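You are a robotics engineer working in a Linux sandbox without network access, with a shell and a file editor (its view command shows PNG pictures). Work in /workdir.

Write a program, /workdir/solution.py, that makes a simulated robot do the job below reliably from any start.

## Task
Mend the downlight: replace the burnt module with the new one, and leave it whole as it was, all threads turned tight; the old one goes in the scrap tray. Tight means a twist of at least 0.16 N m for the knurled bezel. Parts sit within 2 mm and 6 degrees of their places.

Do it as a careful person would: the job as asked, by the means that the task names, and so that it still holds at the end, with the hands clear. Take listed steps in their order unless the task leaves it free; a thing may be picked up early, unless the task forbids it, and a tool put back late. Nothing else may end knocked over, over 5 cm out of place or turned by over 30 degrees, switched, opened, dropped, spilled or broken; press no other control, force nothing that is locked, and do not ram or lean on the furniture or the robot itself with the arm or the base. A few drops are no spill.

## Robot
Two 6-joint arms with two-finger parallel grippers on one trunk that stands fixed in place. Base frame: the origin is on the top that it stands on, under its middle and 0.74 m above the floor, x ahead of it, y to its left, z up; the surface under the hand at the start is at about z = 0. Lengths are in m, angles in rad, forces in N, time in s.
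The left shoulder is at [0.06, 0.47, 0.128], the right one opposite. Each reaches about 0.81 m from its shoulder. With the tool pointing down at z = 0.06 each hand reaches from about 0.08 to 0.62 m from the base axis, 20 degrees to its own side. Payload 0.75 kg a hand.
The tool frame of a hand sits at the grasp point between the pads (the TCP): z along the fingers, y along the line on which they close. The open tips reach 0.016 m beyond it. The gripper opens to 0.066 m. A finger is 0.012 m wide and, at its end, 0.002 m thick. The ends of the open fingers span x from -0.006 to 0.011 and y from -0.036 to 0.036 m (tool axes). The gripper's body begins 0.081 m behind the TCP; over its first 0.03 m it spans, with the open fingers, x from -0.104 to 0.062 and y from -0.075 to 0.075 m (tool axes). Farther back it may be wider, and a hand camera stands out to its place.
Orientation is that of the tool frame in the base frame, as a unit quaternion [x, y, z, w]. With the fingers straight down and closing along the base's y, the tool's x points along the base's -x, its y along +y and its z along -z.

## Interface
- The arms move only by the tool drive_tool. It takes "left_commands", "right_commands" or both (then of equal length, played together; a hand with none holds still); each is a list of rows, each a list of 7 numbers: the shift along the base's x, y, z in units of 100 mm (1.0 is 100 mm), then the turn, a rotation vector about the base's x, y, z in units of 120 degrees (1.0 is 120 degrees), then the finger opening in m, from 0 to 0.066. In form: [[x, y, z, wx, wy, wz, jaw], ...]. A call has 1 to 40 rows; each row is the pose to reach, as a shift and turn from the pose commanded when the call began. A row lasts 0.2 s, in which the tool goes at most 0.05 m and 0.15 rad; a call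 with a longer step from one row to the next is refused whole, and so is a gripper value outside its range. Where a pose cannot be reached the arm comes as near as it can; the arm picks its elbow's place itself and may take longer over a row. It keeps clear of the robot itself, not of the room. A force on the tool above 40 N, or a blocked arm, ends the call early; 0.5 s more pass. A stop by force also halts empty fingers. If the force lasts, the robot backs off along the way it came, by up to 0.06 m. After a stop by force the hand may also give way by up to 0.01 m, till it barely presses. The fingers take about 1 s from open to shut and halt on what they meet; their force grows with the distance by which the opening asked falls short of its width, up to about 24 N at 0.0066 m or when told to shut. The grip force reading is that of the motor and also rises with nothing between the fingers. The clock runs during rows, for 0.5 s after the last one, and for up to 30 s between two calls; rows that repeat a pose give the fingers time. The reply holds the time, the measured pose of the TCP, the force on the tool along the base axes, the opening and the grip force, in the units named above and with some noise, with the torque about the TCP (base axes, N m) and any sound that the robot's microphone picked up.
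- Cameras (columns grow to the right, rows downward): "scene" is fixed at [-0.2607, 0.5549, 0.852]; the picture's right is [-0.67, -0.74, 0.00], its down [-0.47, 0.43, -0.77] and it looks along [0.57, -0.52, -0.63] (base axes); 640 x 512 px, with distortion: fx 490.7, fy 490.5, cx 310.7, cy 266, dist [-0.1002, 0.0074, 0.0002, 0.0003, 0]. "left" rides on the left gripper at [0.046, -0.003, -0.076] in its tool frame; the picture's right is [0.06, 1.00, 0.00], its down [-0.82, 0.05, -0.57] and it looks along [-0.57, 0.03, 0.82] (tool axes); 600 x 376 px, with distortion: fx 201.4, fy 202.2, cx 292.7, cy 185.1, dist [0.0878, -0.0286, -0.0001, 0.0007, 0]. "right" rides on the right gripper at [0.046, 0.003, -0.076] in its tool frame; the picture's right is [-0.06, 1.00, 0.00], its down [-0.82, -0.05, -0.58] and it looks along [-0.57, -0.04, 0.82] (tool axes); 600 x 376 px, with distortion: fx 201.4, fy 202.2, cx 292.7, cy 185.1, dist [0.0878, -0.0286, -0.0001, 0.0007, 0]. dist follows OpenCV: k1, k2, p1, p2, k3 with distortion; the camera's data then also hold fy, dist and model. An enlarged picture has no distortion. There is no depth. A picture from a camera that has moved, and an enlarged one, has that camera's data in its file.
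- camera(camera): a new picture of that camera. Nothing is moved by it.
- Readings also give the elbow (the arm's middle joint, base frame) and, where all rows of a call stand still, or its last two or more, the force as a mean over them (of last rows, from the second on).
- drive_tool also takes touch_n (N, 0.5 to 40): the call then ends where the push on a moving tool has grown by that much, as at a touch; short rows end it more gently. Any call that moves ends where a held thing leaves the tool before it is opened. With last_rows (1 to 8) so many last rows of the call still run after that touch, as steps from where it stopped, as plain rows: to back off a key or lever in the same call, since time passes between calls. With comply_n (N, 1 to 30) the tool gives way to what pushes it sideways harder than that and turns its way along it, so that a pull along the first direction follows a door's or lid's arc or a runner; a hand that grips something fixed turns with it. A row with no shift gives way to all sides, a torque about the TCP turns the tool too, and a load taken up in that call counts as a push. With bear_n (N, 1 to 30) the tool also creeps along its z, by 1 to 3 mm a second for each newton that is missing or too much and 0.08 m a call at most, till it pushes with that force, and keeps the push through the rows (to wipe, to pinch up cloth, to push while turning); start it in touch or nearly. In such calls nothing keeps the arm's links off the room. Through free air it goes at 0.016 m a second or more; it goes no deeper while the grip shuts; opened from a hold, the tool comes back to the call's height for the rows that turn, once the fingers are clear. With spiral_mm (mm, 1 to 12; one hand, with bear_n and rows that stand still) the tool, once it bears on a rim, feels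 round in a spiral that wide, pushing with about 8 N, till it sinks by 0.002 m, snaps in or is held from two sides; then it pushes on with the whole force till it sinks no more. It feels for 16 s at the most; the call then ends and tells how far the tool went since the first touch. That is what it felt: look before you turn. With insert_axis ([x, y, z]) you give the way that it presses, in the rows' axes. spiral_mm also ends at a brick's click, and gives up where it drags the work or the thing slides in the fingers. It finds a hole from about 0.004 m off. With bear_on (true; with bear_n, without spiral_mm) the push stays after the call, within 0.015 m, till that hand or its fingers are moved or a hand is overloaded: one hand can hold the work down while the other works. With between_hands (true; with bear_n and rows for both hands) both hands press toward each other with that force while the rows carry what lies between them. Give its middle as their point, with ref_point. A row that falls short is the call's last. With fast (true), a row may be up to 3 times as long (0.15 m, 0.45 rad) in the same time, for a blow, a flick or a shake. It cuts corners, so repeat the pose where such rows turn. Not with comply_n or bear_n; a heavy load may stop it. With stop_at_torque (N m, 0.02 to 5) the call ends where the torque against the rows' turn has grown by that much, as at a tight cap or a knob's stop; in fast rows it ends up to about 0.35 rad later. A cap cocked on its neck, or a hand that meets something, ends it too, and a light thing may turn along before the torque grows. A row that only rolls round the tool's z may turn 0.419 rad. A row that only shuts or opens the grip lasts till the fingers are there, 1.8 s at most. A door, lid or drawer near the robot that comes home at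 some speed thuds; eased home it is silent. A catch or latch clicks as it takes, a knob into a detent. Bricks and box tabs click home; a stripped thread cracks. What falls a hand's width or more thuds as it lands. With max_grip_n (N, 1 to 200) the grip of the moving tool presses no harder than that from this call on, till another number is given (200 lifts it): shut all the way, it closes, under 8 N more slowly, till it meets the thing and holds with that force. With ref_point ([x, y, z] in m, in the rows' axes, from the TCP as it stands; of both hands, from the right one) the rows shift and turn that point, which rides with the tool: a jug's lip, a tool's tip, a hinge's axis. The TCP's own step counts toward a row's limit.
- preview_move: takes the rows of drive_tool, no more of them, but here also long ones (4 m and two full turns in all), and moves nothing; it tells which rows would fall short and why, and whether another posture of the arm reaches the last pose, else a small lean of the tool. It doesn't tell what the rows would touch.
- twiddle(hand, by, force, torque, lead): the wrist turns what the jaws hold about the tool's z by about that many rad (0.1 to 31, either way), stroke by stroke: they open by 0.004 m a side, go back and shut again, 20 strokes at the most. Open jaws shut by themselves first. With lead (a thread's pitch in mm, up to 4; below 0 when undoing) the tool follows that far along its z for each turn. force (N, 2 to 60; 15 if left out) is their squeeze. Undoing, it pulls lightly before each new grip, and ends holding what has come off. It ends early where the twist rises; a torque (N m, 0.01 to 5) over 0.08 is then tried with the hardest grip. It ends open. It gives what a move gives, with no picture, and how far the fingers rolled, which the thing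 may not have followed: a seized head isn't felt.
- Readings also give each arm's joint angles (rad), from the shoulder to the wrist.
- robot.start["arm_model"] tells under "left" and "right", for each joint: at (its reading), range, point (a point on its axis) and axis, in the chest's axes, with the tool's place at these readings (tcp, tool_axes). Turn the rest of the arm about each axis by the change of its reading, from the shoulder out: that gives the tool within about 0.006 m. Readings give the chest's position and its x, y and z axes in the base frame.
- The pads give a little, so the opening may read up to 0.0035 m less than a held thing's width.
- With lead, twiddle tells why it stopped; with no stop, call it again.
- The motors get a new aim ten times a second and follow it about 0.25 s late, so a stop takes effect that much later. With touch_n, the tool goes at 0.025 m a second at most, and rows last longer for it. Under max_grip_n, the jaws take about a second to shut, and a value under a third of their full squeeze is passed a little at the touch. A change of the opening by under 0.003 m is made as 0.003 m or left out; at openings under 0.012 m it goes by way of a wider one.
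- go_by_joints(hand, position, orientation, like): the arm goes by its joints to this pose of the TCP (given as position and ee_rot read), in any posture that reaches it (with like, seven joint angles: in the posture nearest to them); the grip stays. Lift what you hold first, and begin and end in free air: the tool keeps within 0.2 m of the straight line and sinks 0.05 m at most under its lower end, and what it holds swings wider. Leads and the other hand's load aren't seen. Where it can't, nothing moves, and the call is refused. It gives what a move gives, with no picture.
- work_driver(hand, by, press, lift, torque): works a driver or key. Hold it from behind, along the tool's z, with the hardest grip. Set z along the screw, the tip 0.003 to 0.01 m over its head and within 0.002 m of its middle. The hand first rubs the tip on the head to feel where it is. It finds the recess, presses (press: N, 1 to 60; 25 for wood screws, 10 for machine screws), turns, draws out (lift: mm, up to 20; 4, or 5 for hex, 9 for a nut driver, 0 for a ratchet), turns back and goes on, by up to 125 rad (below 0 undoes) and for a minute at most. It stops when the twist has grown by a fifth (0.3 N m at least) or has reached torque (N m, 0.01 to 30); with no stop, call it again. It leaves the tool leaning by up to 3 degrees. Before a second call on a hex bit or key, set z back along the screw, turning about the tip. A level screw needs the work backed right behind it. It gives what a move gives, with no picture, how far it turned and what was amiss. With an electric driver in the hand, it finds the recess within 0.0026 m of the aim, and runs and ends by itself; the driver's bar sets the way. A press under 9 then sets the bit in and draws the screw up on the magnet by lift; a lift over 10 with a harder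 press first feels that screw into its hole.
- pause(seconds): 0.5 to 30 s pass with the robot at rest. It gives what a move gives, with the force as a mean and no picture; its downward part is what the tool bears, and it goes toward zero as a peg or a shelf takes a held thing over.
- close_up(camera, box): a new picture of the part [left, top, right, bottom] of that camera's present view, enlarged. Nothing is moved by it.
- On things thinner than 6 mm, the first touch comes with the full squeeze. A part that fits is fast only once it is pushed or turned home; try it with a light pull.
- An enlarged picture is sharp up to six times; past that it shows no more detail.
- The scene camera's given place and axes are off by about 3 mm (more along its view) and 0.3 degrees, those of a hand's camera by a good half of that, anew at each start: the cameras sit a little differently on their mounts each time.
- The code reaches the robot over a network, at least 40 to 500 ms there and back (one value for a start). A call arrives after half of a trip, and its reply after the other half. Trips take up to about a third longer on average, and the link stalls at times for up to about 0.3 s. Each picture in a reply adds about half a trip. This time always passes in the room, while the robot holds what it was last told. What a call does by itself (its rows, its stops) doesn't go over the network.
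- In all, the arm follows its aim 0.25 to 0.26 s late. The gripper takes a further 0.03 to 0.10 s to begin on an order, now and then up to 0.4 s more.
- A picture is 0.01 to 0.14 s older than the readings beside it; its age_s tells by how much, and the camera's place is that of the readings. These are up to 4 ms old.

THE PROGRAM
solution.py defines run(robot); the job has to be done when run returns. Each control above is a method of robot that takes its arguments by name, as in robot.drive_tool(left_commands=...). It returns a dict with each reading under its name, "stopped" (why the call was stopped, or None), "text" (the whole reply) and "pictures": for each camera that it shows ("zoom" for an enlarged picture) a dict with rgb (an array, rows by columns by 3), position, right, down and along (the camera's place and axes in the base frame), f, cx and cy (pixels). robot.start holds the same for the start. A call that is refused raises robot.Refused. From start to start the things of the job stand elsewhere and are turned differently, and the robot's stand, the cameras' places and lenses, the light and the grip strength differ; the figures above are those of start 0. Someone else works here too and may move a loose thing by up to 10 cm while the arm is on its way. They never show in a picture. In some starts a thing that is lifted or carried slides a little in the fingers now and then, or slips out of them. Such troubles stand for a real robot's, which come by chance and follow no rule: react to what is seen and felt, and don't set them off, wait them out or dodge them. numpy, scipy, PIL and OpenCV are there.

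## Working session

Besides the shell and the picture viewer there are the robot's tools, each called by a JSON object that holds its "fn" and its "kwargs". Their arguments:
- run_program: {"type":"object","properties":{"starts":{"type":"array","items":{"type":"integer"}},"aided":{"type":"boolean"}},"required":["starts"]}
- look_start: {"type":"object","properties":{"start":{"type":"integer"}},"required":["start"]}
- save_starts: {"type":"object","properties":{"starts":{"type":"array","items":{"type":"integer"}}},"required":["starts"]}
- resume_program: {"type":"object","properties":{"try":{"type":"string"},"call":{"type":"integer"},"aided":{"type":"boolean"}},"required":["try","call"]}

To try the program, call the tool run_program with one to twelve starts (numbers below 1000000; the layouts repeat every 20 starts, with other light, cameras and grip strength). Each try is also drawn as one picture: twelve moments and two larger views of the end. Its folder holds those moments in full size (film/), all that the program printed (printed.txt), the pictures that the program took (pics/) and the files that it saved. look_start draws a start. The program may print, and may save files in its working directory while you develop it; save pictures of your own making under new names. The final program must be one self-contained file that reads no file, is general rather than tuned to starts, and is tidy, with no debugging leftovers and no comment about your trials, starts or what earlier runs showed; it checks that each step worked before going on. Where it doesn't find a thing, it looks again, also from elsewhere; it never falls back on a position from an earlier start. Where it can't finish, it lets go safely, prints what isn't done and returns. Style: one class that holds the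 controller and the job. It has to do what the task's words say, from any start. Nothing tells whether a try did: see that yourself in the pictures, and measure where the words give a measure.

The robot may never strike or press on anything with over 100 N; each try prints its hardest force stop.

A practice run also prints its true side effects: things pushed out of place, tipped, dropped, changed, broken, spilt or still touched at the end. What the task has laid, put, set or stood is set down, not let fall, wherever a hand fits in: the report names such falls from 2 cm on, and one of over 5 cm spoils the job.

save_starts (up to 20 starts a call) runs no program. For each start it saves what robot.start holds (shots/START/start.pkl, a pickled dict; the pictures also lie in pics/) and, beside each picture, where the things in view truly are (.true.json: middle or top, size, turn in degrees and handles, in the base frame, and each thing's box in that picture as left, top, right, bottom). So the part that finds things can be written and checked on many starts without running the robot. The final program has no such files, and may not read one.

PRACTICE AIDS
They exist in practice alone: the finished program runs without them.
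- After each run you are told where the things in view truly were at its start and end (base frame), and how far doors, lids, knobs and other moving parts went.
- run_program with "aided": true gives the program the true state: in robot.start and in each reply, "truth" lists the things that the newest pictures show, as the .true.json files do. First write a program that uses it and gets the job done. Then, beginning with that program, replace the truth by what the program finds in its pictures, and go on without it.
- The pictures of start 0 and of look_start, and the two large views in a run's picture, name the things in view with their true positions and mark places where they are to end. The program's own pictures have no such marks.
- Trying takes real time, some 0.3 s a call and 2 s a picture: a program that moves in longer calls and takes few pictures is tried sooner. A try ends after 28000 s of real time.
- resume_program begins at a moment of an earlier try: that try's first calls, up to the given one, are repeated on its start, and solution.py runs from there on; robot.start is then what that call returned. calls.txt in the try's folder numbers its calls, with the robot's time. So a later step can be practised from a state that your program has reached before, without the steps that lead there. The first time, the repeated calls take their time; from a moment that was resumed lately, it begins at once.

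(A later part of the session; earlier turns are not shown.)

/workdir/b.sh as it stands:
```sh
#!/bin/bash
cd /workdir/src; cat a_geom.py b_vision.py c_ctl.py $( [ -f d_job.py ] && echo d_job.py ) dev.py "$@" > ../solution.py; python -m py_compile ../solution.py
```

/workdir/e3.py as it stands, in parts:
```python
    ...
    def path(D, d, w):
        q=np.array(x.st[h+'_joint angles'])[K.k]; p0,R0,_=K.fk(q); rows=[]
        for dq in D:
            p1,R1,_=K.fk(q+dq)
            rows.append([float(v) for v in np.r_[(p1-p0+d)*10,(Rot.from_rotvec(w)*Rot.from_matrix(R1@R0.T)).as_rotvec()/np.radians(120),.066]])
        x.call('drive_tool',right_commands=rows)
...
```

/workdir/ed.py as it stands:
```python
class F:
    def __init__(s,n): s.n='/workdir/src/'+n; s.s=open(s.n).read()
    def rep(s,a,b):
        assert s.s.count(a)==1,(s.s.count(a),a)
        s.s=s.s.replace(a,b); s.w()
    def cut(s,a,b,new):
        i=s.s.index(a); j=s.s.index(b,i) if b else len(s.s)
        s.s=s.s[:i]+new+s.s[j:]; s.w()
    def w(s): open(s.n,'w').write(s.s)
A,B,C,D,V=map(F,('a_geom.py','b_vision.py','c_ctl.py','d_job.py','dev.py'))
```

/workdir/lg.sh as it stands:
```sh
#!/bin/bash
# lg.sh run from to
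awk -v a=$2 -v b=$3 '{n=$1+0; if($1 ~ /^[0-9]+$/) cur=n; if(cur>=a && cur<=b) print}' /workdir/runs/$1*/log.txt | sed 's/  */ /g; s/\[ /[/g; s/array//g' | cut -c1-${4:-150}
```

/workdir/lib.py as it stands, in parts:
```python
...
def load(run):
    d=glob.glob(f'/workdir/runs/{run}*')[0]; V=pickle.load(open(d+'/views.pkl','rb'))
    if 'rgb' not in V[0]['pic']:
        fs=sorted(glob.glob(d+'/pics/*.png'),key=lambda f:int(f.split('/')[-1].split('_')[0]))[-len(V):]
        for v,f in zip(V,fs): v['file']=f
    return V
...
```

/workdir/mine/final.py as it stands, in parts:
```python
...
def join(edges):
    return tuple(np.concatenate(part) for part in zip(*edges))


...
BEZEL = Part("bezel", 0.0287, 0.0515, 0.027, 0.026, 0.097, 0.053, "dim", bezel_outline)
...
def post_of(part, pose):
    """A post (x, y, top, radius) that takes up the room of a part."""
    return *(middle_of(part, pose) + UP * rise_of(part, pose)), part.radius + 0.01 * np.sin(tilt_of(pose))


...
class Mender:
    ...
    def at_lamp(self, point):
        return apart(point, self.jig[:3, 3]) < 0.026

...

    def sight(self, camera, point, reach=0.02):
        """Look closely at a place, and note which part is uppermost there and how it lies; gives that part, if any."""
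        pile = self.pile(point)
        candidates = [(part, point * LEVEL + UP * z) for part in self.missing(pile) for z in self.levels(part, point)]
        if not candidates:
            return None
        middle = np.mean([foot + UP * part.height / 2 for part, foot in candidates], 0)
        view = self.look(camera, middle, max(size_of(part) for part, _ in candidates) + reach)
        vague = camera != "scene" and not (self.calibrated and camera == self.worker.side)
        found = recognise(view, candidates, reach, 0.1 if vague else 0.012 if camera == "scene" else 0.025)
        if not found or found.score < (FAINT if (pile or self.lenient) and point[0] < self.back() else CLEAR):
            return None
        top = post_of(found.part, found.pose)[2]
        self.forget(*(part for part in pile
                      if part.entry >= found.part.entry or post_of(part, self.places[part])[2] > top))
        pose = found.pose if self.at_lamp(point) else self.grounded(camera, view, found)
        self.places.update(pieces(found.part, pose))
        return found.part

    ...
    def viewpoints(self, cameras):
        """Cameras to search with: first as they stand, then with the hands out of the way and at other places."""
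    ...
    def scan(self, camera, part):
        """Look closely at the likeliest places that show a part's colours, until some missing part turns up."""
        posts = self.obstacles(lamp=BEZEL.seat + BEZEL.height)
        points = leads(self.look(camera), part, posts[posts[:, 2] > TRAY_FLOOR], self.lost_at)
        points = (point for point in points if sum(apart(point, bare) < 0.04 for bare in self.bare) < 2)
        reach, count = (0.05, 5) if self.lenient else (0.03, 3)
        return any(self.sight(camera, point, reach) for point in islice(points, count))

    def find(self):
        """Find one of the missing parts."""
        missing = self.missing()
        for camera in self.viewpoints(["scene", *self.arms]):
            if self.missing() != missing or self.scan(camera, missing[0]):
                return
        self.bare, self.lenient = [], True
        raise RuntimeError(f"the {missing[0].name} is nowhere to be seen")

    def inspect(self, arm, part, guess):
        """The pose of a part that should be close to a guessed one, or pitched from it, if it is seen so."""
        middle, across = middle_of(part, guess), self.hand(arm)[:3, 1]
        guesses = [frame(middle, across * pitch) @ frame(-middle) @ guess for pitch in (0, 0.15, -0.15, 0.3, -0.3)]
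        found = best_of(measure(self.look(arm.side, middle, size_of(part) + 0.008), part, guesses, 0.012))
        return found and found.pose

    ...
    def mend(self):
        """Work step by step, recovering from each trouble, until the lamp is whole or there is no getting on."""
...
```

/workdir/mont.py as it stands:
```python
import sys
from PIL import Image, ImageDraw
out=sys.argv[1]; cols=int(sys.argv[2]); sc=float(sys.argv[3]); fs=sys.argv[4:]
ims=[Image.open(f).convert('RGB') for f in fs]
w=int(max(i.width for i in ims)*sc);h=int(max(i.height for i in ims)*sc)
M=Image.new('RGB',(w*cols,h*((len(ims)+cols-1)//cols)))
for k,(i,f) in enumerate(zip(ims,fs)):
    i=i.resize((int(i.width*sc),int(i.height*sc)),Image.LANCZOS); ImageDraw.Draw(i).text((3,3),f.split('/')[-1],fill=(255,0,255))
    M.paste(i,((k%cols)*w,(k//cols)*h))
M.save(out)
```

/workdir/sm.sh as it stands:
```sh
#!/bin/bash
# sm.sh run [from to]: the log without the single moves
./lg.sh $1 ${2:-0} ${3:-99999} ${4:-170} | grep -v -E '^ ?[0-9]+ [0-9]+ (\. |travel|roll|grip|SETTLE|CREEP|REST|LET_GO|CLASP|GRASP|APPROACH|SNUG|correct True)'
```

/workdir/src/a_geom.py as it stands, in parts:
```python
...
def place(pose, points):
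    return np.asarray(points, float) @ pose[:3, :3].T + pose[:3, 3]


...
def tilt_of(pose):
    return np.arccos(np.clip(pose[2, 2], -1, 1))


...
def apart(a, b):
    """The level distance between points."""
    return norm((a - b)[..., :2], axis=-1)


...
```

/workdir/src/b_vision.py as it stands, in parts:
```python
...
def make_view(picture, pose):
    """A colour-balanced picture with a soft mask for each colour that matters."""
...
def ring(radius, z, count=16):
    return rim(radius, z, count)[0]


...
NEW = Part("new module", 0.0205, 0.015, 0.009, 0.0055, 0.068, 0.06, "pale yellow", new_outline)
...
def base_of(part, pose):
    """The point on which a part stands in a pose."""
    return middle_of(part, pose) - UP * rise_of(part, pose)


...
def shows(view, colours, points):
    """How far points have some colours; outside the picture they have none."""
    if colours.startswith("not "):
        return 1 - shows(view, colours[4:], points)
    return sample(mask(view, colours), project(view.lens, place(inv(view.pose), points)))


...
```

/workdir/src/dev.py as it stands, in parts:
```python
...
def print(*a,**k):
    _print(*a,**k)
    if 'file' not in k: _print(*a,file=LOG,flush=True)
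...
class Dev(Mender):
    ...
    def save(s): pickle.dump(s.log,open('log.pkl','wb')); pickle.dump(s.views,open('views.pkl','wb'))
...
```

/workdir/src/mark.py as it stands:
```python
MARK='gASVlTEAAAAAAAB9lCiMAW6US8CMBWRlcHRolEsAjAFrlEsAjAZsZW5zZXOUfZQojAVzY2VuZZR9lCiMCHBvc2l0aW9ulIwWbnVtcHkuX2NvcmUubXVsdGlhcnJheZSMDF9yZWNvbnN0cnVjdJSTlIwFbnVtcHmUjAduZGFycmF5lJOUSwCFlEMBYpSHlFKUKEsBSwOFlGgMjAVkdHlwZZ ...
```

```bash
cd /workdir; ./sm.sh 064_start317 215 440 | grep -v -E 'scan|None$|REVIEW' | cut -c1-185 | head -48
```

```text
Trouble: the new module is nowhere to be seen.
247 379 ==== recover {'beze': [224, -91, 26, 180], 'refl': [241, 80, 9, 0], 'lens': [241, 80, 20, 0], 'burn': [351, 338, 12, 0]}
256 397 ==== step {'beze': [224, -91, 26, 180], 'refl': [241, 80, 9, 0], 'lens': [241, 80, 20, 0], 'burn': [351, 338, 12, 0]}
256 397 TAKE bezel
259 410 sight right [224.22 -91.06 25.99] ['new ', 'beze'] share 0.74 score 88 bezel at [229.71 -99.98 -1.45] tilt 176.2 yaw -0.0
261 415 sight right [240.25 -94.87 25.75] ['new ', 'beze'] share 0.77 score 107 bezel at [240.34 -94.79 -0.06] tilt 179.9 yaw -180.0
274 428 inspect bezel at [241.4 -93.33 10.76] tilt 178.6 yaw -180.0 d [-0.01 0.67 0.18] 1.2
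274 428 ==== step {'refl': [241, 80, 9, 0], 'lens': [241, 80, 20, 0], 'burn': [351, 338, 12, 0]}
275 428 SET_DOWN right [200. -80. 0.]
290 451 sight right [199.57 -79.89 28.98] ['new ', 'beze'] share 0.83 score 87 bezel at [198.94 -81.7 0.28] tilt 88.7 yaw 26.0
290 451 ==== step {'refl': [241, 80, 9, 0], 'lens': [241, 80, 20, 0], 'burn': [351, 338, 12, 0], 'beze': [199, -82, 29, 90]}
290 451 TAKE bezel
296 473 ==== step {'refl': [241, 80, 9, 0], 'lens': [241, 80, 20, 0], 'burn': [351, 338, 12, 0]}
296 473 FIND
307 523 sight left [361.61 52.73 0. ] ['new ', 'beze', 'beze', 'beze', 'beze'] share 0.71 score 38 new module at [-5.16 6.9 60.43] tilt 152.5 yaw 90.2
308 532 ==== step {'refl': [241, 80, 9, 0], 'lens': [241, 80, 20, 0], 'burn': [351, 338, 12, 0], 'new ': [356, 60, 77, 152]}
308 532 TAKE new module
310 536 sight left [356.45 59.63 76.55] ['new ', 'beze', 'beze', 'beze', 'beze'] share 0.59 score 49 new module at [0.44 1.57 59.81] tilt 176.7 yaw -90.0
313 549 ==== step {'refl': [241, 80, 9, 0], 'lens': [241, 80, 20, 0], 'burn': [351, 338, 12, 0]}
313 549 FIND
327 625 sight left [361.61 52.73 0. ] ['new ', 'beze', 'beze', 'beze', 'beze'] share 0.72 score 39 new module at [-5.73 6.21 59.72] tilt 152.6 yaw 96.3
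328 634 ==== step {'refl': [241, 80, 9, 0], 'lens': [241, 80, 20, 0], 'burn': [351, 338, 12, 0], 'new ': [356, 59, 76, 153]}
328 634 TAKE new module
330 639 sight left [355.89 58.94 75.82] ['new ', 'beze', 'beze', 'beze', 'beze'] share 0.75 score 53 new module at [-4.25 0.76 64.92] tilt 178.5 yaw 99.5
333 651 ==== step {'refl': [241, 80, 9, 0], 'lens': [241, 80, 20, 0], 'burn': [351, 338, 12, 0]}
333 651 FIND
345 712 sight left [361.61 52.73 0. ] ['new ', 'beze', 'beze', 'beze', 'beze'] share 0.71 score 39 new module at [-5.89 6.14 59.93] tilt 152.8 yaw 93.3
346 721 ==== step {'refl': [241, 80, 9, 0], 'lens': [241, 80, 20, 0], 'burn': [351, 338, 12, 0], 'new ': [356, 59, 76, 153]}
346 721 TAKE new module
348 726 sight left [355.73 58.87 75.96] ['new ', 'beze', 'beze', 'beze', 'beze'] share 0.74 score 54 new module at [-4.23 0.7 64.32] tilt 178.3 yaw -80.9
350 738 sight left [357.38 53.43 72.43] ['new ', 'beze', 'beze', 'beze', 'beze'] share 0.81 score 46 new module at [-8.29 1.97 55.6 ] tilt 150.0 yaw 72.2
352 751 sight left [353.32 54.7 72.35] ['new ', 'beze', 'beze', 'beze', 'beze'] share 0.77 score 42 new module at [-6.99 -0.41 56.11] tilt 153.2 yaw -76.3
Trouble: the fingers missed the new module.
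361 770 ==== recover {'refl': [241, 80, 9, 0], 'lens': [241, 80, 20, 0], 'burn': [351, 338, 12, 0]}
373 784 sight left [361.61 52.73 0. ] ['new ', 'beze', 'beze', 'beze', 'beze'] share 0.75 score 44 new module at [-5.87 6.31 60.05] tilt 152.7 yaw 93.2
373 784 ==== step {'refl': [241, 80, 9, 0], 'lens': [241, 80, 20, 0], 'burn': [351, 338, 12, 0], 'new ': [356, 59, 76, 153]}
373 784 TAKE new module
376 797 sight left [355.75 59.04 76.13] ['new ', 'beze', 'beze', 'beze', 'beze'] share 0.75 score 51 new module at [-4.21 0.72 65.45] tilt 178.4 yaw -80.9
378 808 sight left [357.4 53.45 73.54] ['new ', 'beze', 'beze', 'beze', 'beze'] share 0.79 score 44 new module at [-8.23 2.09 55.89] tilt 150.0 yaw 72.5
380 824 sight left [353.38 54.82 72.63] ['new ', 'beze', 'beze', 'beze', 'beze'] share 0.81 score 67 new module at [0.31 3.28 59.07] tilt 172.8 yaw 179.9
Trouble: the fingers missed the new module.
385 840 ==== recover {'refl': [241, 80, 9, 0], 'lens': [241, 80, 20, 0], 'burn': [351, 338, 12, 0]}
398 856 sight left [361.61 52.73 0. ] ['new ', 'beze', 'beze', 'beze', 'beze'] share 0.75 score 43 new module at [-5.79 6.17 60.33] tilt 153.1 yaw 93.3
398 856 ==== step {'refl': [241, 80, 9, 0], 'lens': [241, 80, 20, 0], 'burn': [351, 338, 12, 0], 'new ': [356, 59, 76, 153]}
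398 856 TAKE new module
401 868 sight left [355.82 58.9 76.29] ['new ', 'beze', 'beze', 'beze', 'beze'] share 0.77 score 54 new module at [-3.97 0.75 65.23] tilt 177.9 yaw -81.5
403 880 sight left [357.64 53.48 73.47] ['new ', 'beze', 'beze', 'beze', 'beze'] share 0.77 score 41 new module at [-8.22 2.71 55.45] tilt 149.5 yaw 72.0
405 896 sight left [353.4 55.44 72.31] ['new ', 'beze', 'beze', 'beze', 'beze'] share 0.78 score 43 new module at [-6.92 -1.23 56.65] tilt 153.1 yaw 81.2
```

```bash
cd /workdir; ./sm.sh 064_start312 330 610 | grep -v -E 'scan|None$|REVIEW|\[3[67]..?.? -?[0-9.]+ 0. \]' | cut -c1-175 | head -70
```

```text
332 536 sight left [150.9 200.16 9.01] ['refl', 'lens', 'refl'] share 0.95 score 146 reflector at [151.15 200.07 0.07] tilt 179.7 yaw 180.0
Trouble: the reflector is not in the hand as it should be.
343 548 ==== recover {'new ': [140, -65, 8, 0], 'beze': [252, 60, 26, 0], 'burn': [366, -2, 67, 0]}
345 551 UNLOAD left
372 586 ==== step {'new ': [140, -65, 8, 0], 'beze': [252, 60, 26, 0], 'burn': [367, -2, 67, 0]}
372 586 FIND
374 586 sight scene [146.82 210. 0. ] ['refl', 'lens', 'refl'] share 0.71 score 90 reflector at [137.16 194.05 0.43] tilt 90.1 yaw -2.8
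374 586 ==== step {'new ': [140, -65, 8, 0], 'beze': [252, 60, 26, 0], 'burn': [367, -2, 67, 0], 'refl': [137, 194, 23, 90]}
374 586 TAKE reflector
376 600 sight left [137.16 194.05 22.52] ['refl', 'lens', 'refl'] share 0.64 score 70 reflector at [139.52 195.38 -1.48] tilt 91.8 yaw -3.8
387 614 inspect reflector at [138.67 196.68 11.14] tilt 90.6 yaw 29.5 d [-1.32 0.68 0.76] 1.2
387 614 ==== step {'new ': [140, -65, 8, 0], 'beze': [252, 60, 26, 0], 'burn': [367, -2, 67, 0]}
388 614 SET_DOWN left [150. 200. 0.]
401 636 sight left [149.48 199.2 11.93] ['refl', 'lens', 'refl'] share 0.93 score 136 reflector at [148.44 199.02 -0.13] tilt 0.2 yaw -180.0
401 636 ==== step {'new ': [140, -65, 8, 0], 'beze': [252, 60, 26, 0], 'burn': [367, -2, 67, 0], 'refl': [148, 199, 9, 0]}
401 636 FIND
403 636 sight scene [300. 15. 0.] ['lens', 'lens'] share 0.81 score 91 lens at [315.22 15.09 0.38] tilt 154.9 yaw 179.9
403 636 ==== step {'new ': [140, -65, 8, 0], 'beze': [252, 60, 26, 0], 'burn': [367, -2, 67, 0], 'refl': [148, 199, 9, 0], 'lens': [315, 15, 15, 155]}
403 636 TAKE burnt module
406 650 sight left [366.59 -1.77 67.41] ['burn'] share 0.83 score 133 burnt module at [-0. 0.23 59.8 ] tilt 0.1 yaw -0.0
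418 663 inspect burnt module at [-1.28 0.78 78.91] tilt 0.1 yaw 0.1 d [-0.83 -0.22 0.13] 0.1
418 663 ==== step {'new ': [140, -65, 8, 0], 'beze': [252, 60, 26, 0], 'refl': [148, 199, 9, 0], 'lens': [315, 15, 15, 155]}
418 663 SCRAP left
421 668 inspect burnt module at [355.67 280.2 64.24] tilt 1.0 yaw 23.9 d [-0.01 0.29 0.28] 0.2
422 668 locate scrap tray [352. 284.] 0
422 668 SET_DOWN left [352. 284. 4.]
424 675 inspect burnt module at [351.4 284.52 17.39] tilt 0.2 yaw 24.3 d [0.59 0.31 -0.28] 0.2
434 684 sight left [352.23 284.53 12.01] ['burn'] share 0.66 score 83 burnt module at [352.55 284.65 3.17] tilt 0.2 yaw -119.9
434 684 ==== step {'new ': [140, -65, 8, 0], 'beze': [252, 60, 26, 0], 'refl': [148, 199, 9, 0], 'lens': [315, 15, 15, 155], 'burn': [353, 285, 11, 0]}
434 684 TAKE new module
437 691 sight left [139.9 -65.47 7.55] ['new '] share 0.83 score 146 new module at [141.71 -63.69 0.54] tilt 0.0 yaw 49.6
447 701 inspect new module at [141.35 -65.14 12.92] tilt 0.5 yaw 49.1 d [0.93 -1.11 0.81] 0.2
447 701 ==== step {'beze': [252, 60, 26, 0], 'refl': [148, 199, 9, 0], 'lens': [315, 15, 15, 155], 'burn': [353, 285, 11, 0]}
447 701 SEAT left
450 706 inspect new module at [-0.39 -1.62 89.62] tilt 0.2 yaw 90.4 d [0.6 -0.03 -0.28] 0.1
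471 727 ==== step {'beze': [252, 60, 26, 0], 'refl': [148, 199, 9, 0], 'lens': [315, 15, 15, 155], 'burn': [353, 285, 11, 0], 'new ': [367, -1, 68, 0]}
471 727 TAKE reflector
473 731 sight left [148.47 199.02 9. ] ['refl'] share 0.84 score 148 reflector at [149.12 199.86 0.05] tilt 0.1 yaw 180.0
Trouble: the fingers missed the reflector.
478 737 ==== recover {'beze': [252, 60, 26, 0], 'lens': [315, 15, 15, 155], 'burn': [353, 285, 11, 0], 'new ': [367, -1, 68, 0]}
490 751 ==== step {'beze': [252, 60, 26, 0], 'lens': [315, 15, 15, 155], 'burn': [353, 285, 11, 0], 'new ': [367, -1, 67, 0]}
490 751 FIND
492 751 sight scene [241.79 202.14 0. ] ['refl'] share 0.87 score 128 reflector at [234.36 192.73 -2.02] tilt 0.1 yaw -180.0
492 751 ==== step {'beze': [252, 60, 26, 0], 'lens': [315, 15, 15, 155], 'burn': [353, 285, 11, 0], 'new ': [367, -1, 67, 0], 'refl': [234, 193, 9, 0]}
492 751 TAKE reflector
494 756 sight left [234.36 192.73 9.03] ['refl'] share 0.87 score 154 reflector at [233.95 192.39 -0.22] tilt 0.1 yaw 0.0
503 765 inspect reflector at [233.65 191.88 10.64] tilt 0.5 yaw 0.3 d [-0.28 -0.16 -0.36] 0.3
503 765 ==== step {'beze': [252, 60, 26, 0], 'lens': [315, 15, 15, 155], 'burn': [353, 285, 11, 0], 'new ': [367, -1, 67, 0]}
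503 765 SEAT left
506 770 inspect reflector at [-2.59 -2.67 85.88] tilt 0.6 yaw 1.2 d [1.06 -0.43 0.13] 0.2
519 783 ==== step {'beze': [252, 60, 26, 0], 'lens': [315, 15, 15, 155], 'burn': [353, 285, 11, 0], 'new ': [367, -1, 67, 0], 'refl': [367, -2, 80, 0]}
519 783 TAKE lens
523 789 sight left [315.22 15.09 15.42] ['lens', 'lens'] share 0.67 score 57 lens at [315.69 16.47 -0.87] tilt 154.6 yaw 151.0 REJECTED
523 789 ==== step {'beze': [252, 60, 26, 0], 'burn': [353, 285, 11, 0], 'new ': [367, -1, 67, 0], 'refl': [367, -2, 80, 0]}
523 789 FIND
525 789 sight scene [302.5 15. 0. ] ['lens', 'lens'] share 0.69 score 65 lens at [315.6 15.34 -0.11] tilt 154.8 yaw 150.9
525 789 ==== step {'beze': [252, 60, 26, 0], 'burn': [353, 285, 11, 0], 'new ': [367, -1, 67, 0], 'refl': [367, -2, 80, 0], 'lens': [316, 15, 15, 155]}
525 789 TAKE lens
527 808 sight left [315.6 15.34 15.47] ['lens', 'lens'] share 0.91 score 92 lens at [316.02 16.92 -0.56] tilt 154.8 yaw 179.9
Trouble: the fingers meet something on their way to the lens.
532 817 ==== recover {'beze': [252, 60, 26, 0], 'burn': [353, 285, 11, 0], 'new ': [367, -1, 67, 0], 'refl': [367, -2, 80, 0]}
544 833 ==== step {'beze': [252, 60, 26, 0], 'burn': [353, 285, 11, 0], 'new ': [367, -1, 67, 0], 'refl': [367, -2, 80, 0]}
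544 833 FIND
546 833 sight scene [300. 15. 0.] ['lens', 'lens'] share 0.82 score 93 lens at [314.81 14.55 1.16] tilt 155.0 yaw -180.0
546 833 ==== step {'beze': [252, 60, 26, 0], 'burn': [353, 285, 11, 0], 'new ': [367, -1, 67, 0], 'refl': [367, -2, 80, 0], 'lens': [315, 15, 15, 155]}
546 833 TAKE lens
549 845 sight left [314.81 14.55 15.41] ['lens', 'lens'] share 0.94 score 98 lens at [316.52 16.06 -0.23] tilt 155.2 yaw 160.6
553 858 sight left [316.52 16.06 15.12] ['lens', 'lens'] share 0.81 score 87 lens at [316.38 16.41 -0.39] tilt 155.5 yaw -180.0
558 873 sight left [316.38 16.41 14.86] ['lens', 'lens'] share 0.78 score 82 lens at [315.73 16.48 -0.68] tilt 154.6 yaw -150.9
570 901 inspect lens at [317.47 16.01 12.99] tilt 155.8 yaw -151.2 d [0.68 -0.84 -0.26] 1.0
```

```bash
cd /workdir; ./lg.sh 064_start312 471 490 190; echo ...; ./lg.sh 064_start312 570 610 190 | grep -v -E '^ ?[0-9]+ [0-9]+ (\. )' | head -40; echo ...;  ./lg.sh 064_start312 225 345 190 | grep -v -E '^ ?[0-9]+ [0-9]+ (\. |SETTLE|CREEP|REST|LET_GO|scan)|None$' | head -60
```

```text
471 727 sight left [366.7 -2. 0. ] ['new '] share 0.79 score 134 new module at [-0.15 0.59 59.96] tilt 0.2 yaw 89.7
471 727 ==== step {'beze': [252, 60, 26, 0], 'refl': [148, 199, 9, 0], 'lens': [315, 15, 15, 155], 'burn': [353, 285, 11, 0], 'new ': [367, -1, 68, 0]}
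471 727 TAKE reflector
471 727 REST right
471 727 APPROACH left reflector 
472 731 travel err [0.4 -1.5 4.1] l [-222.4 213.5 71.3] tilt [4.7 -14.4] q6 0.08 F [1.8, -1.7, 0.5] M [-0.02, 0.02, 0.01] w 0.0616
473 731 correct True share 0.84 [0.01 -0. 0.02 -0.01 -0.07 -0. ]
473 731 sight left [148.47 199.02 9. ] ['refl'] share 0.84 score 148 reflector at [149.12 199.86 0.05] tilt 0.1 yaw 180.0
473 731 GRASP left reflector 
474 733 travel err [-3.2 0.3 -2.5] l [-220.9 202.2 27.5] tilt [4.1 -13.4] q6 0.06 F [0.7, -0.8, 0.4] M [0.04, 0.0, -0.03] w 0.0616
474 733 CREEP left 0.007
475 734 . -7.0 l [-218.5 201.4 21.1] tilt [4.2 -13.3] q6 0.08 F [-0.3, -0.4, 0.5] M [0.09, 0.01, 0.04] w 0.0616
476 734 . -7.0 l [-216.7 201.9 13.6] tilt [4.2 -13.3] q6 0.09 F [-0.3, -0.5, 1.5] M [0.02, 0.01, 0.0] w 0.0616
477 735 . -4.6 l [-217.1 202.5 9.2] tilt [4.1 -13.3] q6 0.09 F [1.5, 1.0, 1.8] M [0.01, 0.04, -0.01] w 0.0616
477 735 SETTLE left 0.001
478 737 grip l [-217.9 203. 8.5] tilt [4.2 -13.2] q6 0.08 F [0.0, -0.4, 1.7] M [0.07, -0.02, -0.02] w 0.0
Trouble: the fingers missed the reflector.
478 737 ==== recover {'beze': [252, 60, 26, 0], 'lens': [315, 15, 15, 155], 'burn': [353, 285, 11, 0], 'new ': [367, -1, 68, 0]}
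480 740 LET_GO left
481 742 grip l [-217.5 202. 9.4] tilt [4.3 -13.2] q6 0.07 F [0.3, 0.3, -2.0] M [-0.05, 0.0, -0.01] w 0.066
481 742 CREEP left 0.008
482 742 . 8.0 l [-217. 201. 18.] tilt [4.3 -12.8] q6 0.06 F [1.0, -0.2, -1.8] M [-0.02, 0.02, -0.01] w 0.066
483 743 . 8.0 l [-217.6 201.2 25.9] tilt [4.3 -12.8] q6 0.05 F [0.7, 0.3, -1.5] M [-0.03, 0.02, -0.03] w 0.066
484 744 . 8.0 l [-217.8 202.6 33.9] tilt [4.3 -12.7] q6 0.05 F [-0.2, -0.3, -2.7] M [-0.02, -0.02, 0.02] w 0.066
485 745 . 6.2 l [-216.9 202.2 40.2] tilt [4.3 -12.7] q6 0.06 F [-1.6, -1.0, -1.9] M [-0.05, -0.04, 0.05] w 0.066
486 746 travel err [0. -1.1 -0.5] l [-217. 201.1 57.7] tilt [4.2 -12.8] q6 0.06 F [-0.1, -0.9, -1.4] M [-0.02, -0.03, 0.01] w 0.066
487 747 REVIEW
487 747 REST right
488 748 travel err [1.5 0.2 -0.5] l [-215.5 201.4 65.4] tilt [4.2 -12.8] q6 0.06 F [-0.5, -0.7, -1.7] M [-0.07, 0.0, 0.04] w 0.066
489 751 travel err [-2.7 2.1 -3.9] l [-2.8 2.3 126. ] tilt [7.4 -11.2] q6 0.03 F [-4.2, 4.4, -1.0] M [0.01, 0.0, 0.01] w 0.066
490 751 sight left [366.7 -2. 0. ] ['new ', 'refl'] share 0.75 score 122 new module at [-0.03 0.6 59.91] tilt 0.2 yaw -90.4
490 751 ==== step {'beze': [252, 60, 26, 0], 'lens': [315, 15, 15, 155], 'burn': [353, 285, 11, 0], 'new ': [367, -1, 67, 0]}
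490 751 FIND
490 751 scan scene reflector
...
570 901 inspect lens at [317.47 16.01 12.99] tilt 155.8 yaw -151.2 d [0.68 -0.84 -0.26] 1.0
570 901 ==== step {'beze': [252, 60, 26, 0], 'burn': [353, 285, 11, 0], 'new ': [367, -1, 67, 0], 'refl': [367, -2, 80, 0]}
571 901 SET_DOWN left [140. 200. 0.]
572 909 travel err [-3. 0.8 -1.3] l [-50.7 18.2 101.1] tilt [23.5 0.9] q6 2.19 F [0.6, -0.5, -2.8] M [-0.02, -0.07, 0.01] w 0.0435
573 914 travel err [2.2 -3.4 14.1] l [-223.7 198.6 30.9] tilt [0.4 -1.1] q6 0.08 F [0.5, -1.8, -0.5] M [0.1, 0.01, -0.03] w 0.0435
574 916 travel err [-0.3 0.9 -0.8] l [-226.3 203.2 16. ] tilt [-0. 0.3] q6 0.06 F [0.3, -1.0, 1.4] M [0.05, -0.01, -0.07] w 0.0435
574 916 CREEP left 
578 919 LET_GO left
579 922 grip l [-226.6 202.3 3.4] tilt [1.7 -5.6] q6 0.07 F [-0.2, -1.4, 1.0] M [0.04, 0.02, 0.01] w 0.0595
579 922 CREEP left 0.008
584 926 travel err [0.3 0.8 1.1] l [-226.5 202.9 46.7] tilt [1.6 -5. ] q6 0.07 F [-1.1, -1.2, -1.8] M [-0.07, -0.01, 0.02] w 0.0595
585 926 correct True share 0.78 [0.03 0.02 0.03 -0.01 0.07 0.01]
585 926 sight left [139.24 200.25 7.07] ['lens'] share 0.78 score 95 lens at [140.31 199.98 0.21] tilt 179.8 yaw 179.2
585 926 REVIEW
585 926 REST right
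586 929 travel err [-1. 0.4 0.3] l [-226.6 203.5 65.1] tilt [1.6 -5.1] q6 0.07 F [0.0, -0.2, -1.9] M [-0.01, -0.02, -0.01] w 0.066
587 932 travel err [1.9 1.8 -9.9] l [1.8 1.9 120.1] tilt [7.2 -11.2] q6 0.03 F [-2.0, 3.2, -0.2] M [-0.02, -0.02, -0.01] w 0.066
588 932 sight left [366.7 -2. 0. ] ['new ', 'refl'] share 0.86 score 163 reflector at [0.01 0.06 70.97] tilt 0.2 yaw -0.0
588 932 ==== step {'beze': [252, 60, 26, 0], 'burn': [353, 285, 11, 0], 'new ': [367, -1, 67, 0], 'lens': [140, 200, 7, 180], 'refl': [367, -2, 80, 0]}
588 932 TAKE lens
588 932 REST right
588 932 APPROACH left lens 
589 935 travel err [-0.1 0. 0.8] l [2.8 1.3 126.2] tilt [7.2 -11.2] q6 0.03 F [-3.0, 4.1, -0.4] M [-0.03, -0.07, -0.02] w 0.0619
590 943 travel err [1.2 2.1 23.1] l [-266.6 231.4 65.9] tilt [39. -25.9] q6 -2.41 F [1.1, -0.6, 0.2] M [0.02, 0.02, -0.1] w 0.0619
591 944 travel err [-1.7 -0.5 1.2] l [-269.5 228.7 44.1] tilt [39.3 -26.2] q6 -2.57 F [-0.1, 0.5, 0.9] M [0.03, -0.04, 0.05] w 0.0619
592 944 correct True share 0.82 [0.1 0.18 0.03 0.45 0.36 -0.16]
592 944 sight left [140.32 200.01 6.5 ] ['lens'] share 0.82 score 95 lens at [140.01 200.53 0.39] tilt 179.6 yaw -180.0
593 948 travel err [-3.1 -1.9 1.7] l [-271.8 226.8 70.8] tilt [39. -26.6] q6 -2.42 F [0.7, -0.8, -2.5] M [-0.03, 0.02, -0.02] w 0.0619
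Trouble: the left arm does not get where it is sent.
594 953 ==== withdraw {'beze': [252, 60, 26, 0], 'burn': [353, 285, 11, 0], 'new ': [367, -1, 67, 0], 'refl': [367, -2, 80, 0]}
596 956 LET_GO left
596 956 CREEP left 0.008
601 961 travel err [0.2 -0.3 -0.1] l [-234.3 368.6 134.7] tilt [25.1 21. ] q6 -0.68 F [0.7, -1.0, -2.2] M [-0.08, 0.04, 0.0] w 0.0619
602 962 REST left
603 967 travel err [0.3 1.1 -4.1] l [-96.5 473.3 255.9] tilt [-0.9 0.4] q6 0.04 F [-1.6, -0.6, -1.4] M [0.05, -0.06, 0.05] w 0.0619
603 967 REST right
Not done: the lens is not fitted; the bezel is not fitted; the bezel is not tightened on the mended lamp.
...
227 364 travel err [0.3 -0.4 0.6] l [-213.5 202. 67.1] tilt [16.6 4.9] q6 1.25 F [-0.5, -0.7, -2.0] M [0.0, -0.01, 0.01] w 0.0589
228 364 correct True share 0.71 [0.01 0.01 -0.12 -0.11 -0.05 0.01]
228 364 sight left [150.88 200.62 23.12] ['refl', 'lens', 'refl'] share 0.71 score 50 reflector at [150.87 200.93 -4.43] tilt 88.9 yaw 15.2
228 364 ==== step {'new ': [140, -65, 8, 0], 'beze': [252, 60, 26, 0], 'burn': [367, -2, 67, 0], 'refl': [151, 201, 23, 90]}
228 364 TAKE reflector
228 364 APPROACH left reflector 
229 374 travel err [0.1 0.7 8.9] l [-168.4 218.3 65.3] tilt [-45. -13.9] q6 2.57 F [-0.5, 1.2, 0.3] M [0.06, -0.05, 0.04] w 0.0619
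230 375 travel err [-0.8 1.1 1. ] l [-169.4 218.7 57.4] tilt [-45.2 -13.9] q6 2.59 F [-0.2, -0.5, 0.4] M [0.08, 0.04, -0.04] w 0.0619
231 375 correct True share 0.92 [0.03 0. 0.01 0.02 -0.01 0. ]
231 375 sight left [150.86 200.91 22.5 ] ['refl', 'lens', 'refl'] share 0.92 score 179 reflector at [152.22 200.3 0.62] tilt 90.3 yaw -167.3
231 375 GRASP left reflector 
232 378 travel err [0.7 0.2 -0.4] l [-213.8 202.6 56.6] tilt [-45.2 -13.7] q6 2.56 F [2.7, -1.7, -1.3] M [-0.02, 0.01, -0.1] w 0.0619
238 385 grip l [-214.4 203.3 21.9] tilt [-45. -14.] q6 2.65 F [-1.3, -0.5, 1.5] M [-0.01, -0.02, 0.04] w 0.0428
242 387 inspect reflector at [150.85 200.57 11.27] tilt 90.5 yaw 163.6 d [-0.22 0.45 -0.5 ] 0.1
242 387 ==== step {'new ': [140, -65, 8, 0], 'beze': [252, 60, 26, 0], 'burn': [367, -2, 67, 0]}
243 389 travel err [2.1 -1. 0.8] l [-213.1 201. 43. ] tilt [54.7 17.2] q6 2.60 F [-0.3, 0.1, -2.1] M [-0.02, -0.09, 0.05] w 0.0428
244 397 travel err [-10.3 18.4 -15.5] l [-107.8 35.9 76. ] tilt [-3.3 4.7] q6 -0.11 F [-2.9, 6.4, -0.6] M [-0.08, 0.0, -0.03] w 0.0428
FAULT tumble reflector [-108. 36. 76.]
245 398 grip l [-107.8 35.8 76.1] tilt [-3.5 4.6] q6 -0.11 F [-2.0, 1.5, -0.8] M [-0.01, 0.05, -0.03] w 0.0658
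246 400 grip l [-107.7 35.8 74.5] tilt [-3.5 4.6] q6 -0.11 F [0.9, -4.1, 0.2] M [0.03, 0.04, 0.0] w 0.0
Trouble: dropped.
246 400 ==== recover {'new ': [140, -65, 8, 0], 'beze': [252, 60, 26, 0], 'burn': [367, -2, 67, 0]}
249 405 grip l [-106.9 34.5 73.4] tilt [-14.8 23. ] q6 -0.11 F [0.3, 1.5, 0.9] M [0.04, 0.02, 0.03] w 0.0589
256 412 travel err [-2.5 5.2 -2.2] l [-111.3 42.8 96.3] tilt [-15. 23.3] q6 -0.11 F [4.2, -7.2, 0.1] M [-0.03, -0.01, -0.07] w 0.0589
257 413 REVIEW
258 415 travel err [-0.4 1.4 0.2] l [-0.5 1.4 130.2] tilt [7.6 -11.9] q6 0.04 F [3.3, -4.7, 0.8] M [0.04, 0.0, 0.03] w 0.066
259 415 sight left [366.7 -2. 0. ] ['burn', 'refl', 'lens', 'refl'] share 0.80 score 125 burnt module at [-0.12 0.14 59.71] tilt 0.1 yaw 180.0
259 415 ==== step {'new ': [140, -65, 8, 0], 'beze': [252, 60, 26, 0], 'burn': [367, -2, 67, 0]}
259 415 FIND
261 415 sight scene [288.12 8.75 0. ] ['refl', 'lens', 'refl'] share 0.95 score 148 reflector at [277.28 -4.67 -0.58] tilt 180.0 yaw -180.0
261 415 ==== step {'new ': [140, -65, 8, 0], 'beze': [252, 60, 26, 0], 'burn': [367, -2, 67, 0], 'refl': [277, -5, 9, 180]}
261 415 TAKE reflector
261 415 APPROACH left reflector 
262 422 travel err [-0.8 -2.5 36.9] l [-96.4 8.3 104.1] tilt [5.8 -13. ] q6 0.05 F [2.1, -3.6, -0.5] M [0.02, 0.04, -0.01] w 0.0619
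263 423 travel err [0.6 2.5 2.6] l [-94.9 13.2 69.8] tilt [6.1 -13.2] q6 0.04 F [-0.1, -0.7, 1.2] M [0.07, -0.02, -0.02] w 0.0619
264 423 correct True share 0.88 [-0.01 0. 0.04 0. 0.01 0.01]
264 423 sight left [277.28 -4.67 9.01] ['refl', 'lens', 'refl'] share 0.88 score 128 reflector at [277.55 -3.96 0.26] tilt 179.8 yaw -180.0
264 423 GRASP left reflector 
265 426 travel err [-2. -0.7 1.4] l [-91.1 -2.8 31.4] tilt [6.1 -13.2] q6 0.03 F [-1.3, 4.0, 0.2] M [0.05, 0.07, 0.0] w 0.0619
Trouble: the fingers meet something on their way to the reflector.
267 427 ==== recover {'new ': [140, -65, 8, 0], 'beze': [252, 60, 26, 0], 'burn': [367, -2, 67, 0]}
275 436 travel err [-0.5 -1. 1.4] l [-90.9 -5.1 72.2] tilt [5.9 -13.7] q6 0.05 F [0.5, -1.0, -0.8] M [-0.01, -0.07, -0.01] w 0.0619
276 437 REVIEW
277 438 travel err [0.6 -0.5 -2.8] l [-90.2 -5.6 105.3] tilt [6. -13.6] q6 0.04 F [0.7, 0.3, -1.9] M [-0.04, 0.01, -0.03] w 0.066
278 439 travel err [1.4 3.2 2.2] l [1.4 3.1 132.2] tilt [8.1 -12.4] q6 0.04 F [-2.6, 4.2, -0.2] M [-0.02, -0.02, -0.01] w 0.066
279 439 sight left [366.7 -2. 0. ] ['burn', 'refl', 'lens', 'refl'] share 0.81 score 128 burnt module at [-0.11 0.01 59.99] tilt 0.1 yaw -0.0
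279 439 ==== step {'new ': [140, -65, 8, 0], 'beze': [252, 60, 26, 0], 'burn': [367, -2, 68, 0]}
279 439 FIND
281 439 sight scene [286.67 6.11 0. ] ['refl', 'lens', 'refl'] share 0.96 score 150 reflector at [277.22 -4.79 -0.34] tilt 180.0 yaw 180.0
281 439 ==== step {'new ': [140, -65, 8, 0], 'beze': [252, 60, 26, 0], 'burn': [367, -2, 68, 0], 'refl': [277, -5, 9, 180]}
281 439 TAKE reflector
281 439 APPROACH left reflector 
282 451 travel err [-6.8 5.3 24.4] l [-99.7 -11.4 91.7] tilt [1.7 16.7] q6 -2.48 F [-1.1, 2.7, 0.1] M [-0.03, 0.0, -0.07] w 0.0619
283 452 travel err [0.1 -0.4 -5.7] l [-92.6 -17.5 61.5] tilt [2.6 14.6] q6 -2.50 F [2.9, -8.2, 0.4] M [0.02, -0.02, -0.03] w 0.0619
284 452 correct True share 0.95 [-0. 0.01 0.02 0.04 -0.06 0. ]
284 452 sight left [277.22 -4.79 9.01] ['refl', 'lens', 'refl'] share 0.95 score 144 reflector at [277.83 -4.69 -0.01] tilt 179.7 yaw -180.0
284 452 GRASP left reflector 
285 455 travel err [-0.6 1.5 1.1] l [-89.5 -1.1 31.1] tilt [3.1 14.3] q6 -2.52 F [1.8, -6.1, 0.8] M [-0.01, 0.06, -0.02] w 0.0619
291 461 grip l [-88.8 -2.3 9.2] tilt [2.8 13.7] q6 -2.54 F [-1.8, 2.7, -0.6] M [-0.03, -0.05, 0.01] w 0.0428
296 465 inspect reflector at [278.5 -4.26 14.88] tilt 179.3 yaw -179.5 d [0.67 0.41 0.52] 0.2
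```

```bash
cd /workdir; python - <<'E'
import pickle,glob,os
v=pickle.load(open('runs/064_start317/views.pkl','rb'))
fs=sorted(glob.glob('runs/064_start317/pics/*.png'),key=lambda f:int(os.path.basename(f).split('_')[0]))[3:]
print(len(v),len(fs))
sel=[f for x,f in zip(v,fs) if x['n'] in (294,295,296,307,310,330)]
print(sel)
os.system('python mont.py mine/m317.png 3 0.7 '+' '.join(sel))
E
```

```text
139 139
['runs/064_start317/pics/330_zoom.png', 'runs/064_start317/pics/331_zoom.png', 'runs/064_start317/pics/344_zoom.png', 'runs/064_start317/pics/347_zoom.png', 'runs/064_start317/pics/370_zoom.png']
```

View /workdir/mine/m317.png

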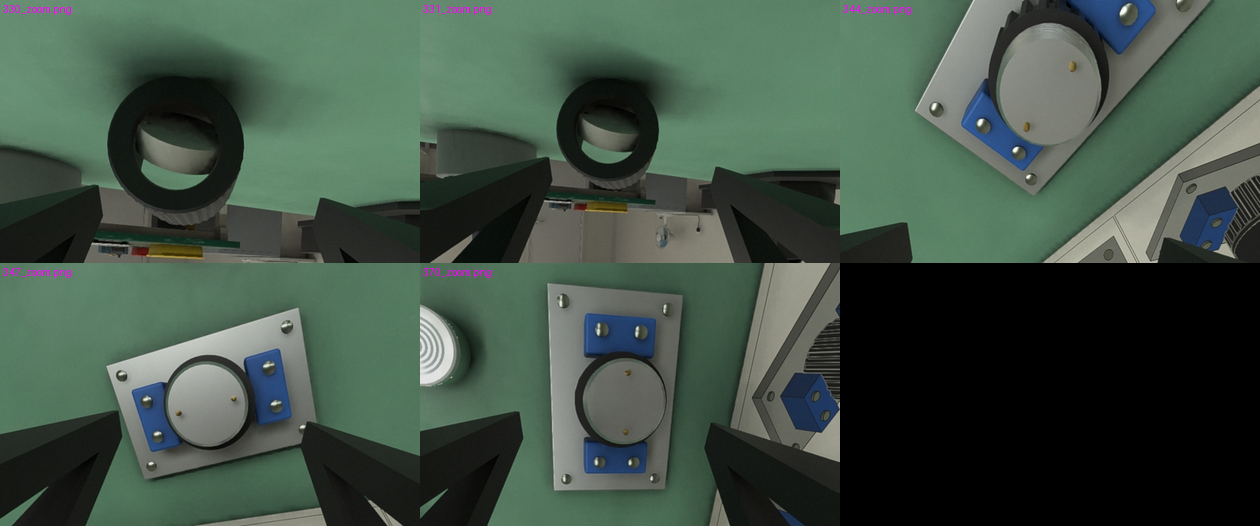

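```bash
cd /workdir; cat > an99.py <<'E'
import pickle,glob,os,sys
import numpy as np
from PIL import Image
src=''.join(open('src/'+n).read() for n in ('a_geom.py','b_vision.py'))
exec(src)
def pins(view,jig,z=.064,r=.001):
    return [float(shows(view,'yellow brown',place(jig,np.vstack([ring(r,z,8),ring(r/2,z,4)])+(0,y,0))).max()) for y in (-.016,.016)]
for run in sorted(glob.glob('runs/0[456][0-9]_start*')):
    if not os.path.exists(run+'/views.pkl'): continue
    try: v=pickle.load(open(run+'/views.pkl','rb'))
    except Exception: continue
    fs=sorted(glob.glob(run+'/pics/*.png'),key=lambda f:int(os.path.basename(f).split('_')[0]))[3:]
    if len(fs)!=len(v): continue
    for x,f in zip(v,fs):
        if 'points' not in x or x['jig'] is None or 'new module' not in x['points']: continue
        if apart(x['points']['new module'],x['jig'][:3,3])>.026 or 'burnt module' in x['points']: continue
        part,pose=x.get('part'),x.get('found')
        if part not in (None,'new module') or (part and tilt_of(pose)<.1): continue
        view=make_view({**x['pic'],'rgb':np.array(Image.open(f).convert('RGB'))},x['pose'])
        print(f[5:],x['tag'],part and f'tilt {np.degrees(tilt_of(pose)):.0f} {((base_of(NEW,pose)-x["jig"][:3,3])*1e3).round()}',np.round(pins(view,x['jig']),1),np.round(pins(view,x['jig'],r=.002),1),round(norm(x['pose'][:3,3]-x['jig'][:3,3]),2))
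E
python an99.py > mine/o99.txt; wc -l mine/o99.txt; grep -v None mine/o99.txt | grep -v 064_start317 | sed 's/pics.//; s/_zoom.png//; s/  */ /g' | head -50; echo; grep 064_start317 mine/o99.txt | sed 's/pics.//; s/_zoom.png//; s/  */ /g' | head -14; echo; grep None mine/o99.txt | awk '{print $2,$4,$5,$6,$7,$8,$9,$10,$11,$12,$13}' | sed 's/ 0\.[0-9]* *$//' | sort | uniq -c | sort -rn | head -12
```

```text
369 mine/o99.txt
044_start112/278 left tilt 179 [-5. 7. 62.] [1. 1.] [1. 1.] 0.21
049_start149/1111 right tilt 178 [-5. -7. 61.] [1. 1.] [1. 1.] 0.21
049_start150/335 left tilt 176 [-6. 8. 61.] [1. 1.] [1. 1.] 0.21
049_start153/326 left tilt 177 [-5. 7. 60.] [1. 1.] [1. 1.] 0.21
049_start154/1048 left tilt 178 [-6. 8. 61.] [1. 1.] [1. 1.] 0.21
059_start289/314 right tilt 180 [-9. -1. 62.] [1. 1.] [1. 1.] 0.22
064_start316/270 left tilt 178 [-6. 8. 61.] [1. 1.] [1. 1.] 0.21

064_start317/227 left None [1. 1.] [1. 1.] 0.21
064_start317/229 left None [1. 1.] [1. 1.] 0.22
064_start317/231 left None [1. 1.] [1. 1.] 0.22
064_start317/237 left None [1. 1.] [1. 1.] 0.21
064_start317/239 left None [1. 1.] [1. 1.] 0.22
064_start317/242 left None [1. 1.] [1. 1.] 0.22
064_start317/284 left None [1. 1.] [1. 1.] 0.21
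064_start317/286 left None [1. 1.] [1. 1.] 0.22
064_start317/289 left None [1. 1.] [1. 1.] 0.22
064_start317/344 left tilt 152 [-5. 7. 60.] [1. 1.] [1. 1.] 0.26
064_start317/347 left tilt 177 [ 0. 2. 60.] [1. 1.] [1. 1.] 0.22
064_start317/350 left None [1. 1.] [1. 1.] 0.19
064_start317/351 left None [1. 1.] [1. 1.] 0.19
064_start317/366 left tilt 153 [-6. 6. 60.] [1. 1.] [1. 1.] 0.25

    165 right [1. 1.] [1. 1.]
    117 left [1. 1.] [1. 1.]
     52 right [1. 0.] [1. 0.]
```

```bash
cd /workdir; cat > /tmp/e.py <<'E'
from ed import *
C.rep('''    def sight(self, camera, point, reach=0.02):
''','''    def pins_show(self, view):
        """Whether both pins stand free. The bare top of the lamp is otherwise like the new module's underside."""
        pins = [place(self.jig, ring(0.001, 0.064) + (0, y, 0)) for y in (-0.016, 0.016)]
        return all(shows(view, "yellow brown", pin).max() > 0.5 for pin in pins)

    def sight(self, camera, point, reach=0.02):
''')
C.rep('''        top = post_of(found.part, found.pose)[2]
''','''        if found.part is NEW and self.at_lamp(point) and tilt_of(found.pose) > 1 and self.pins_show(view):
            return None
        top = post_of(found.part, found.pose)[2]
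''')
C.cut('    def find(self):','    def inspect(','''    def find(self):
        """Find one of the missing parts; the bezel is looked for first, as others may lie in it."""
        missing = self.missing()
        sought = BEZEL if BEZEL in missing else missing[0]
        for camera in self.viewpoints(["scene", *self.arms]):
            if self.missing() != missing or self.scan(camera, sought):
                return
        self.bare, self.lenient = [], True
        raise RuntimeError(f"the {sought.name} is nowhere to be seen")

''')
E
PYTHONPATH=/workdir python /tmp/e.py; cut -d' ' -f1 runs/064_start317/marks.txt | tr '\n' ' '; echo "MARK='$(grep '^296 ' runs/064_start317/marks.txt | cut -d' ' -f2)'" > src/mark.py; wc -c src/mark.py
cat > src/x14.py <<'E'
MOST_TROUBLES=4
def run(robot):
    s=Dev(robot,MARK)
    try: s.mend()
    finally: s.save()
E
./b.sh mark.py x14.py
```

```text
0 5 6 8 22 69 92 96 108 110 124 140 154 169 182 186 203 247 256 274 290 296 308 313 328 333 346 361 373 385 398 412 426 440 453 466 479 491 18012 src/mark.py
```

{"fn": "resume_program", "kwargs": {"try": "064_start317", "call": 296}}

```text
start 317: the program ran to its end; ended at 1511 s after 437 calls; force stops 0; side effects: wr led on the floor; picture: runs/065_start317/film.png
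truly, at the start (base frame, m): new module middle [0.359, -0.132, 0.008], turned 4.0 degrees; frosted lens middle [0.367, 0.05, 0.091], turned -90.0 degrees; knurled bezel middle [0.367, 0.05, 0.074], turned -90.0 degrees; scrap tray top [0.357, 0.335, 0.004], turned -87.0 degrees; scrap tray middle [0.357, 0.335, 0.018], turned -87.0 degrees; leaflet middle [0.561, 0.05, 0.133], turned -93.0 degrees
truly, at the end (base frame, m): new module middle [-0.418, 0.457, -0.732], turned -38.0 degrees; round reflector middle [0.246, 0.026, 0.009], turned -128.0 degrees; frosted lens middle [0.246, 0.027, 0.02], turned -128.0 degrees; knurled bezel middle [0.156, 0.216, 0.026], turned -84.0 degrees; burnt module middle [0.358, 0.335, 0.012], turned -59.0 degrees; scrap tray top [0.357, 0.335, 0.004], turned -87.0 degrees; scrap tray middle [0.357, 0.335, 0.018], turned -87.0 degrees
Trouble: the new module is nowhere to be seen.
Trouble: the new module is nowhere to be seen.
Trouble: the new module is nowhere to be seen.
Trouble: the new module is nowhere to be seen.
Trouble: the new module is nowhere to be seen.
Not done: the new module is not fitted; the reflector is not fitted; the lens is not fitted; the bezel is not fitted; the bezel is not tightened on the mended lamp.
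```

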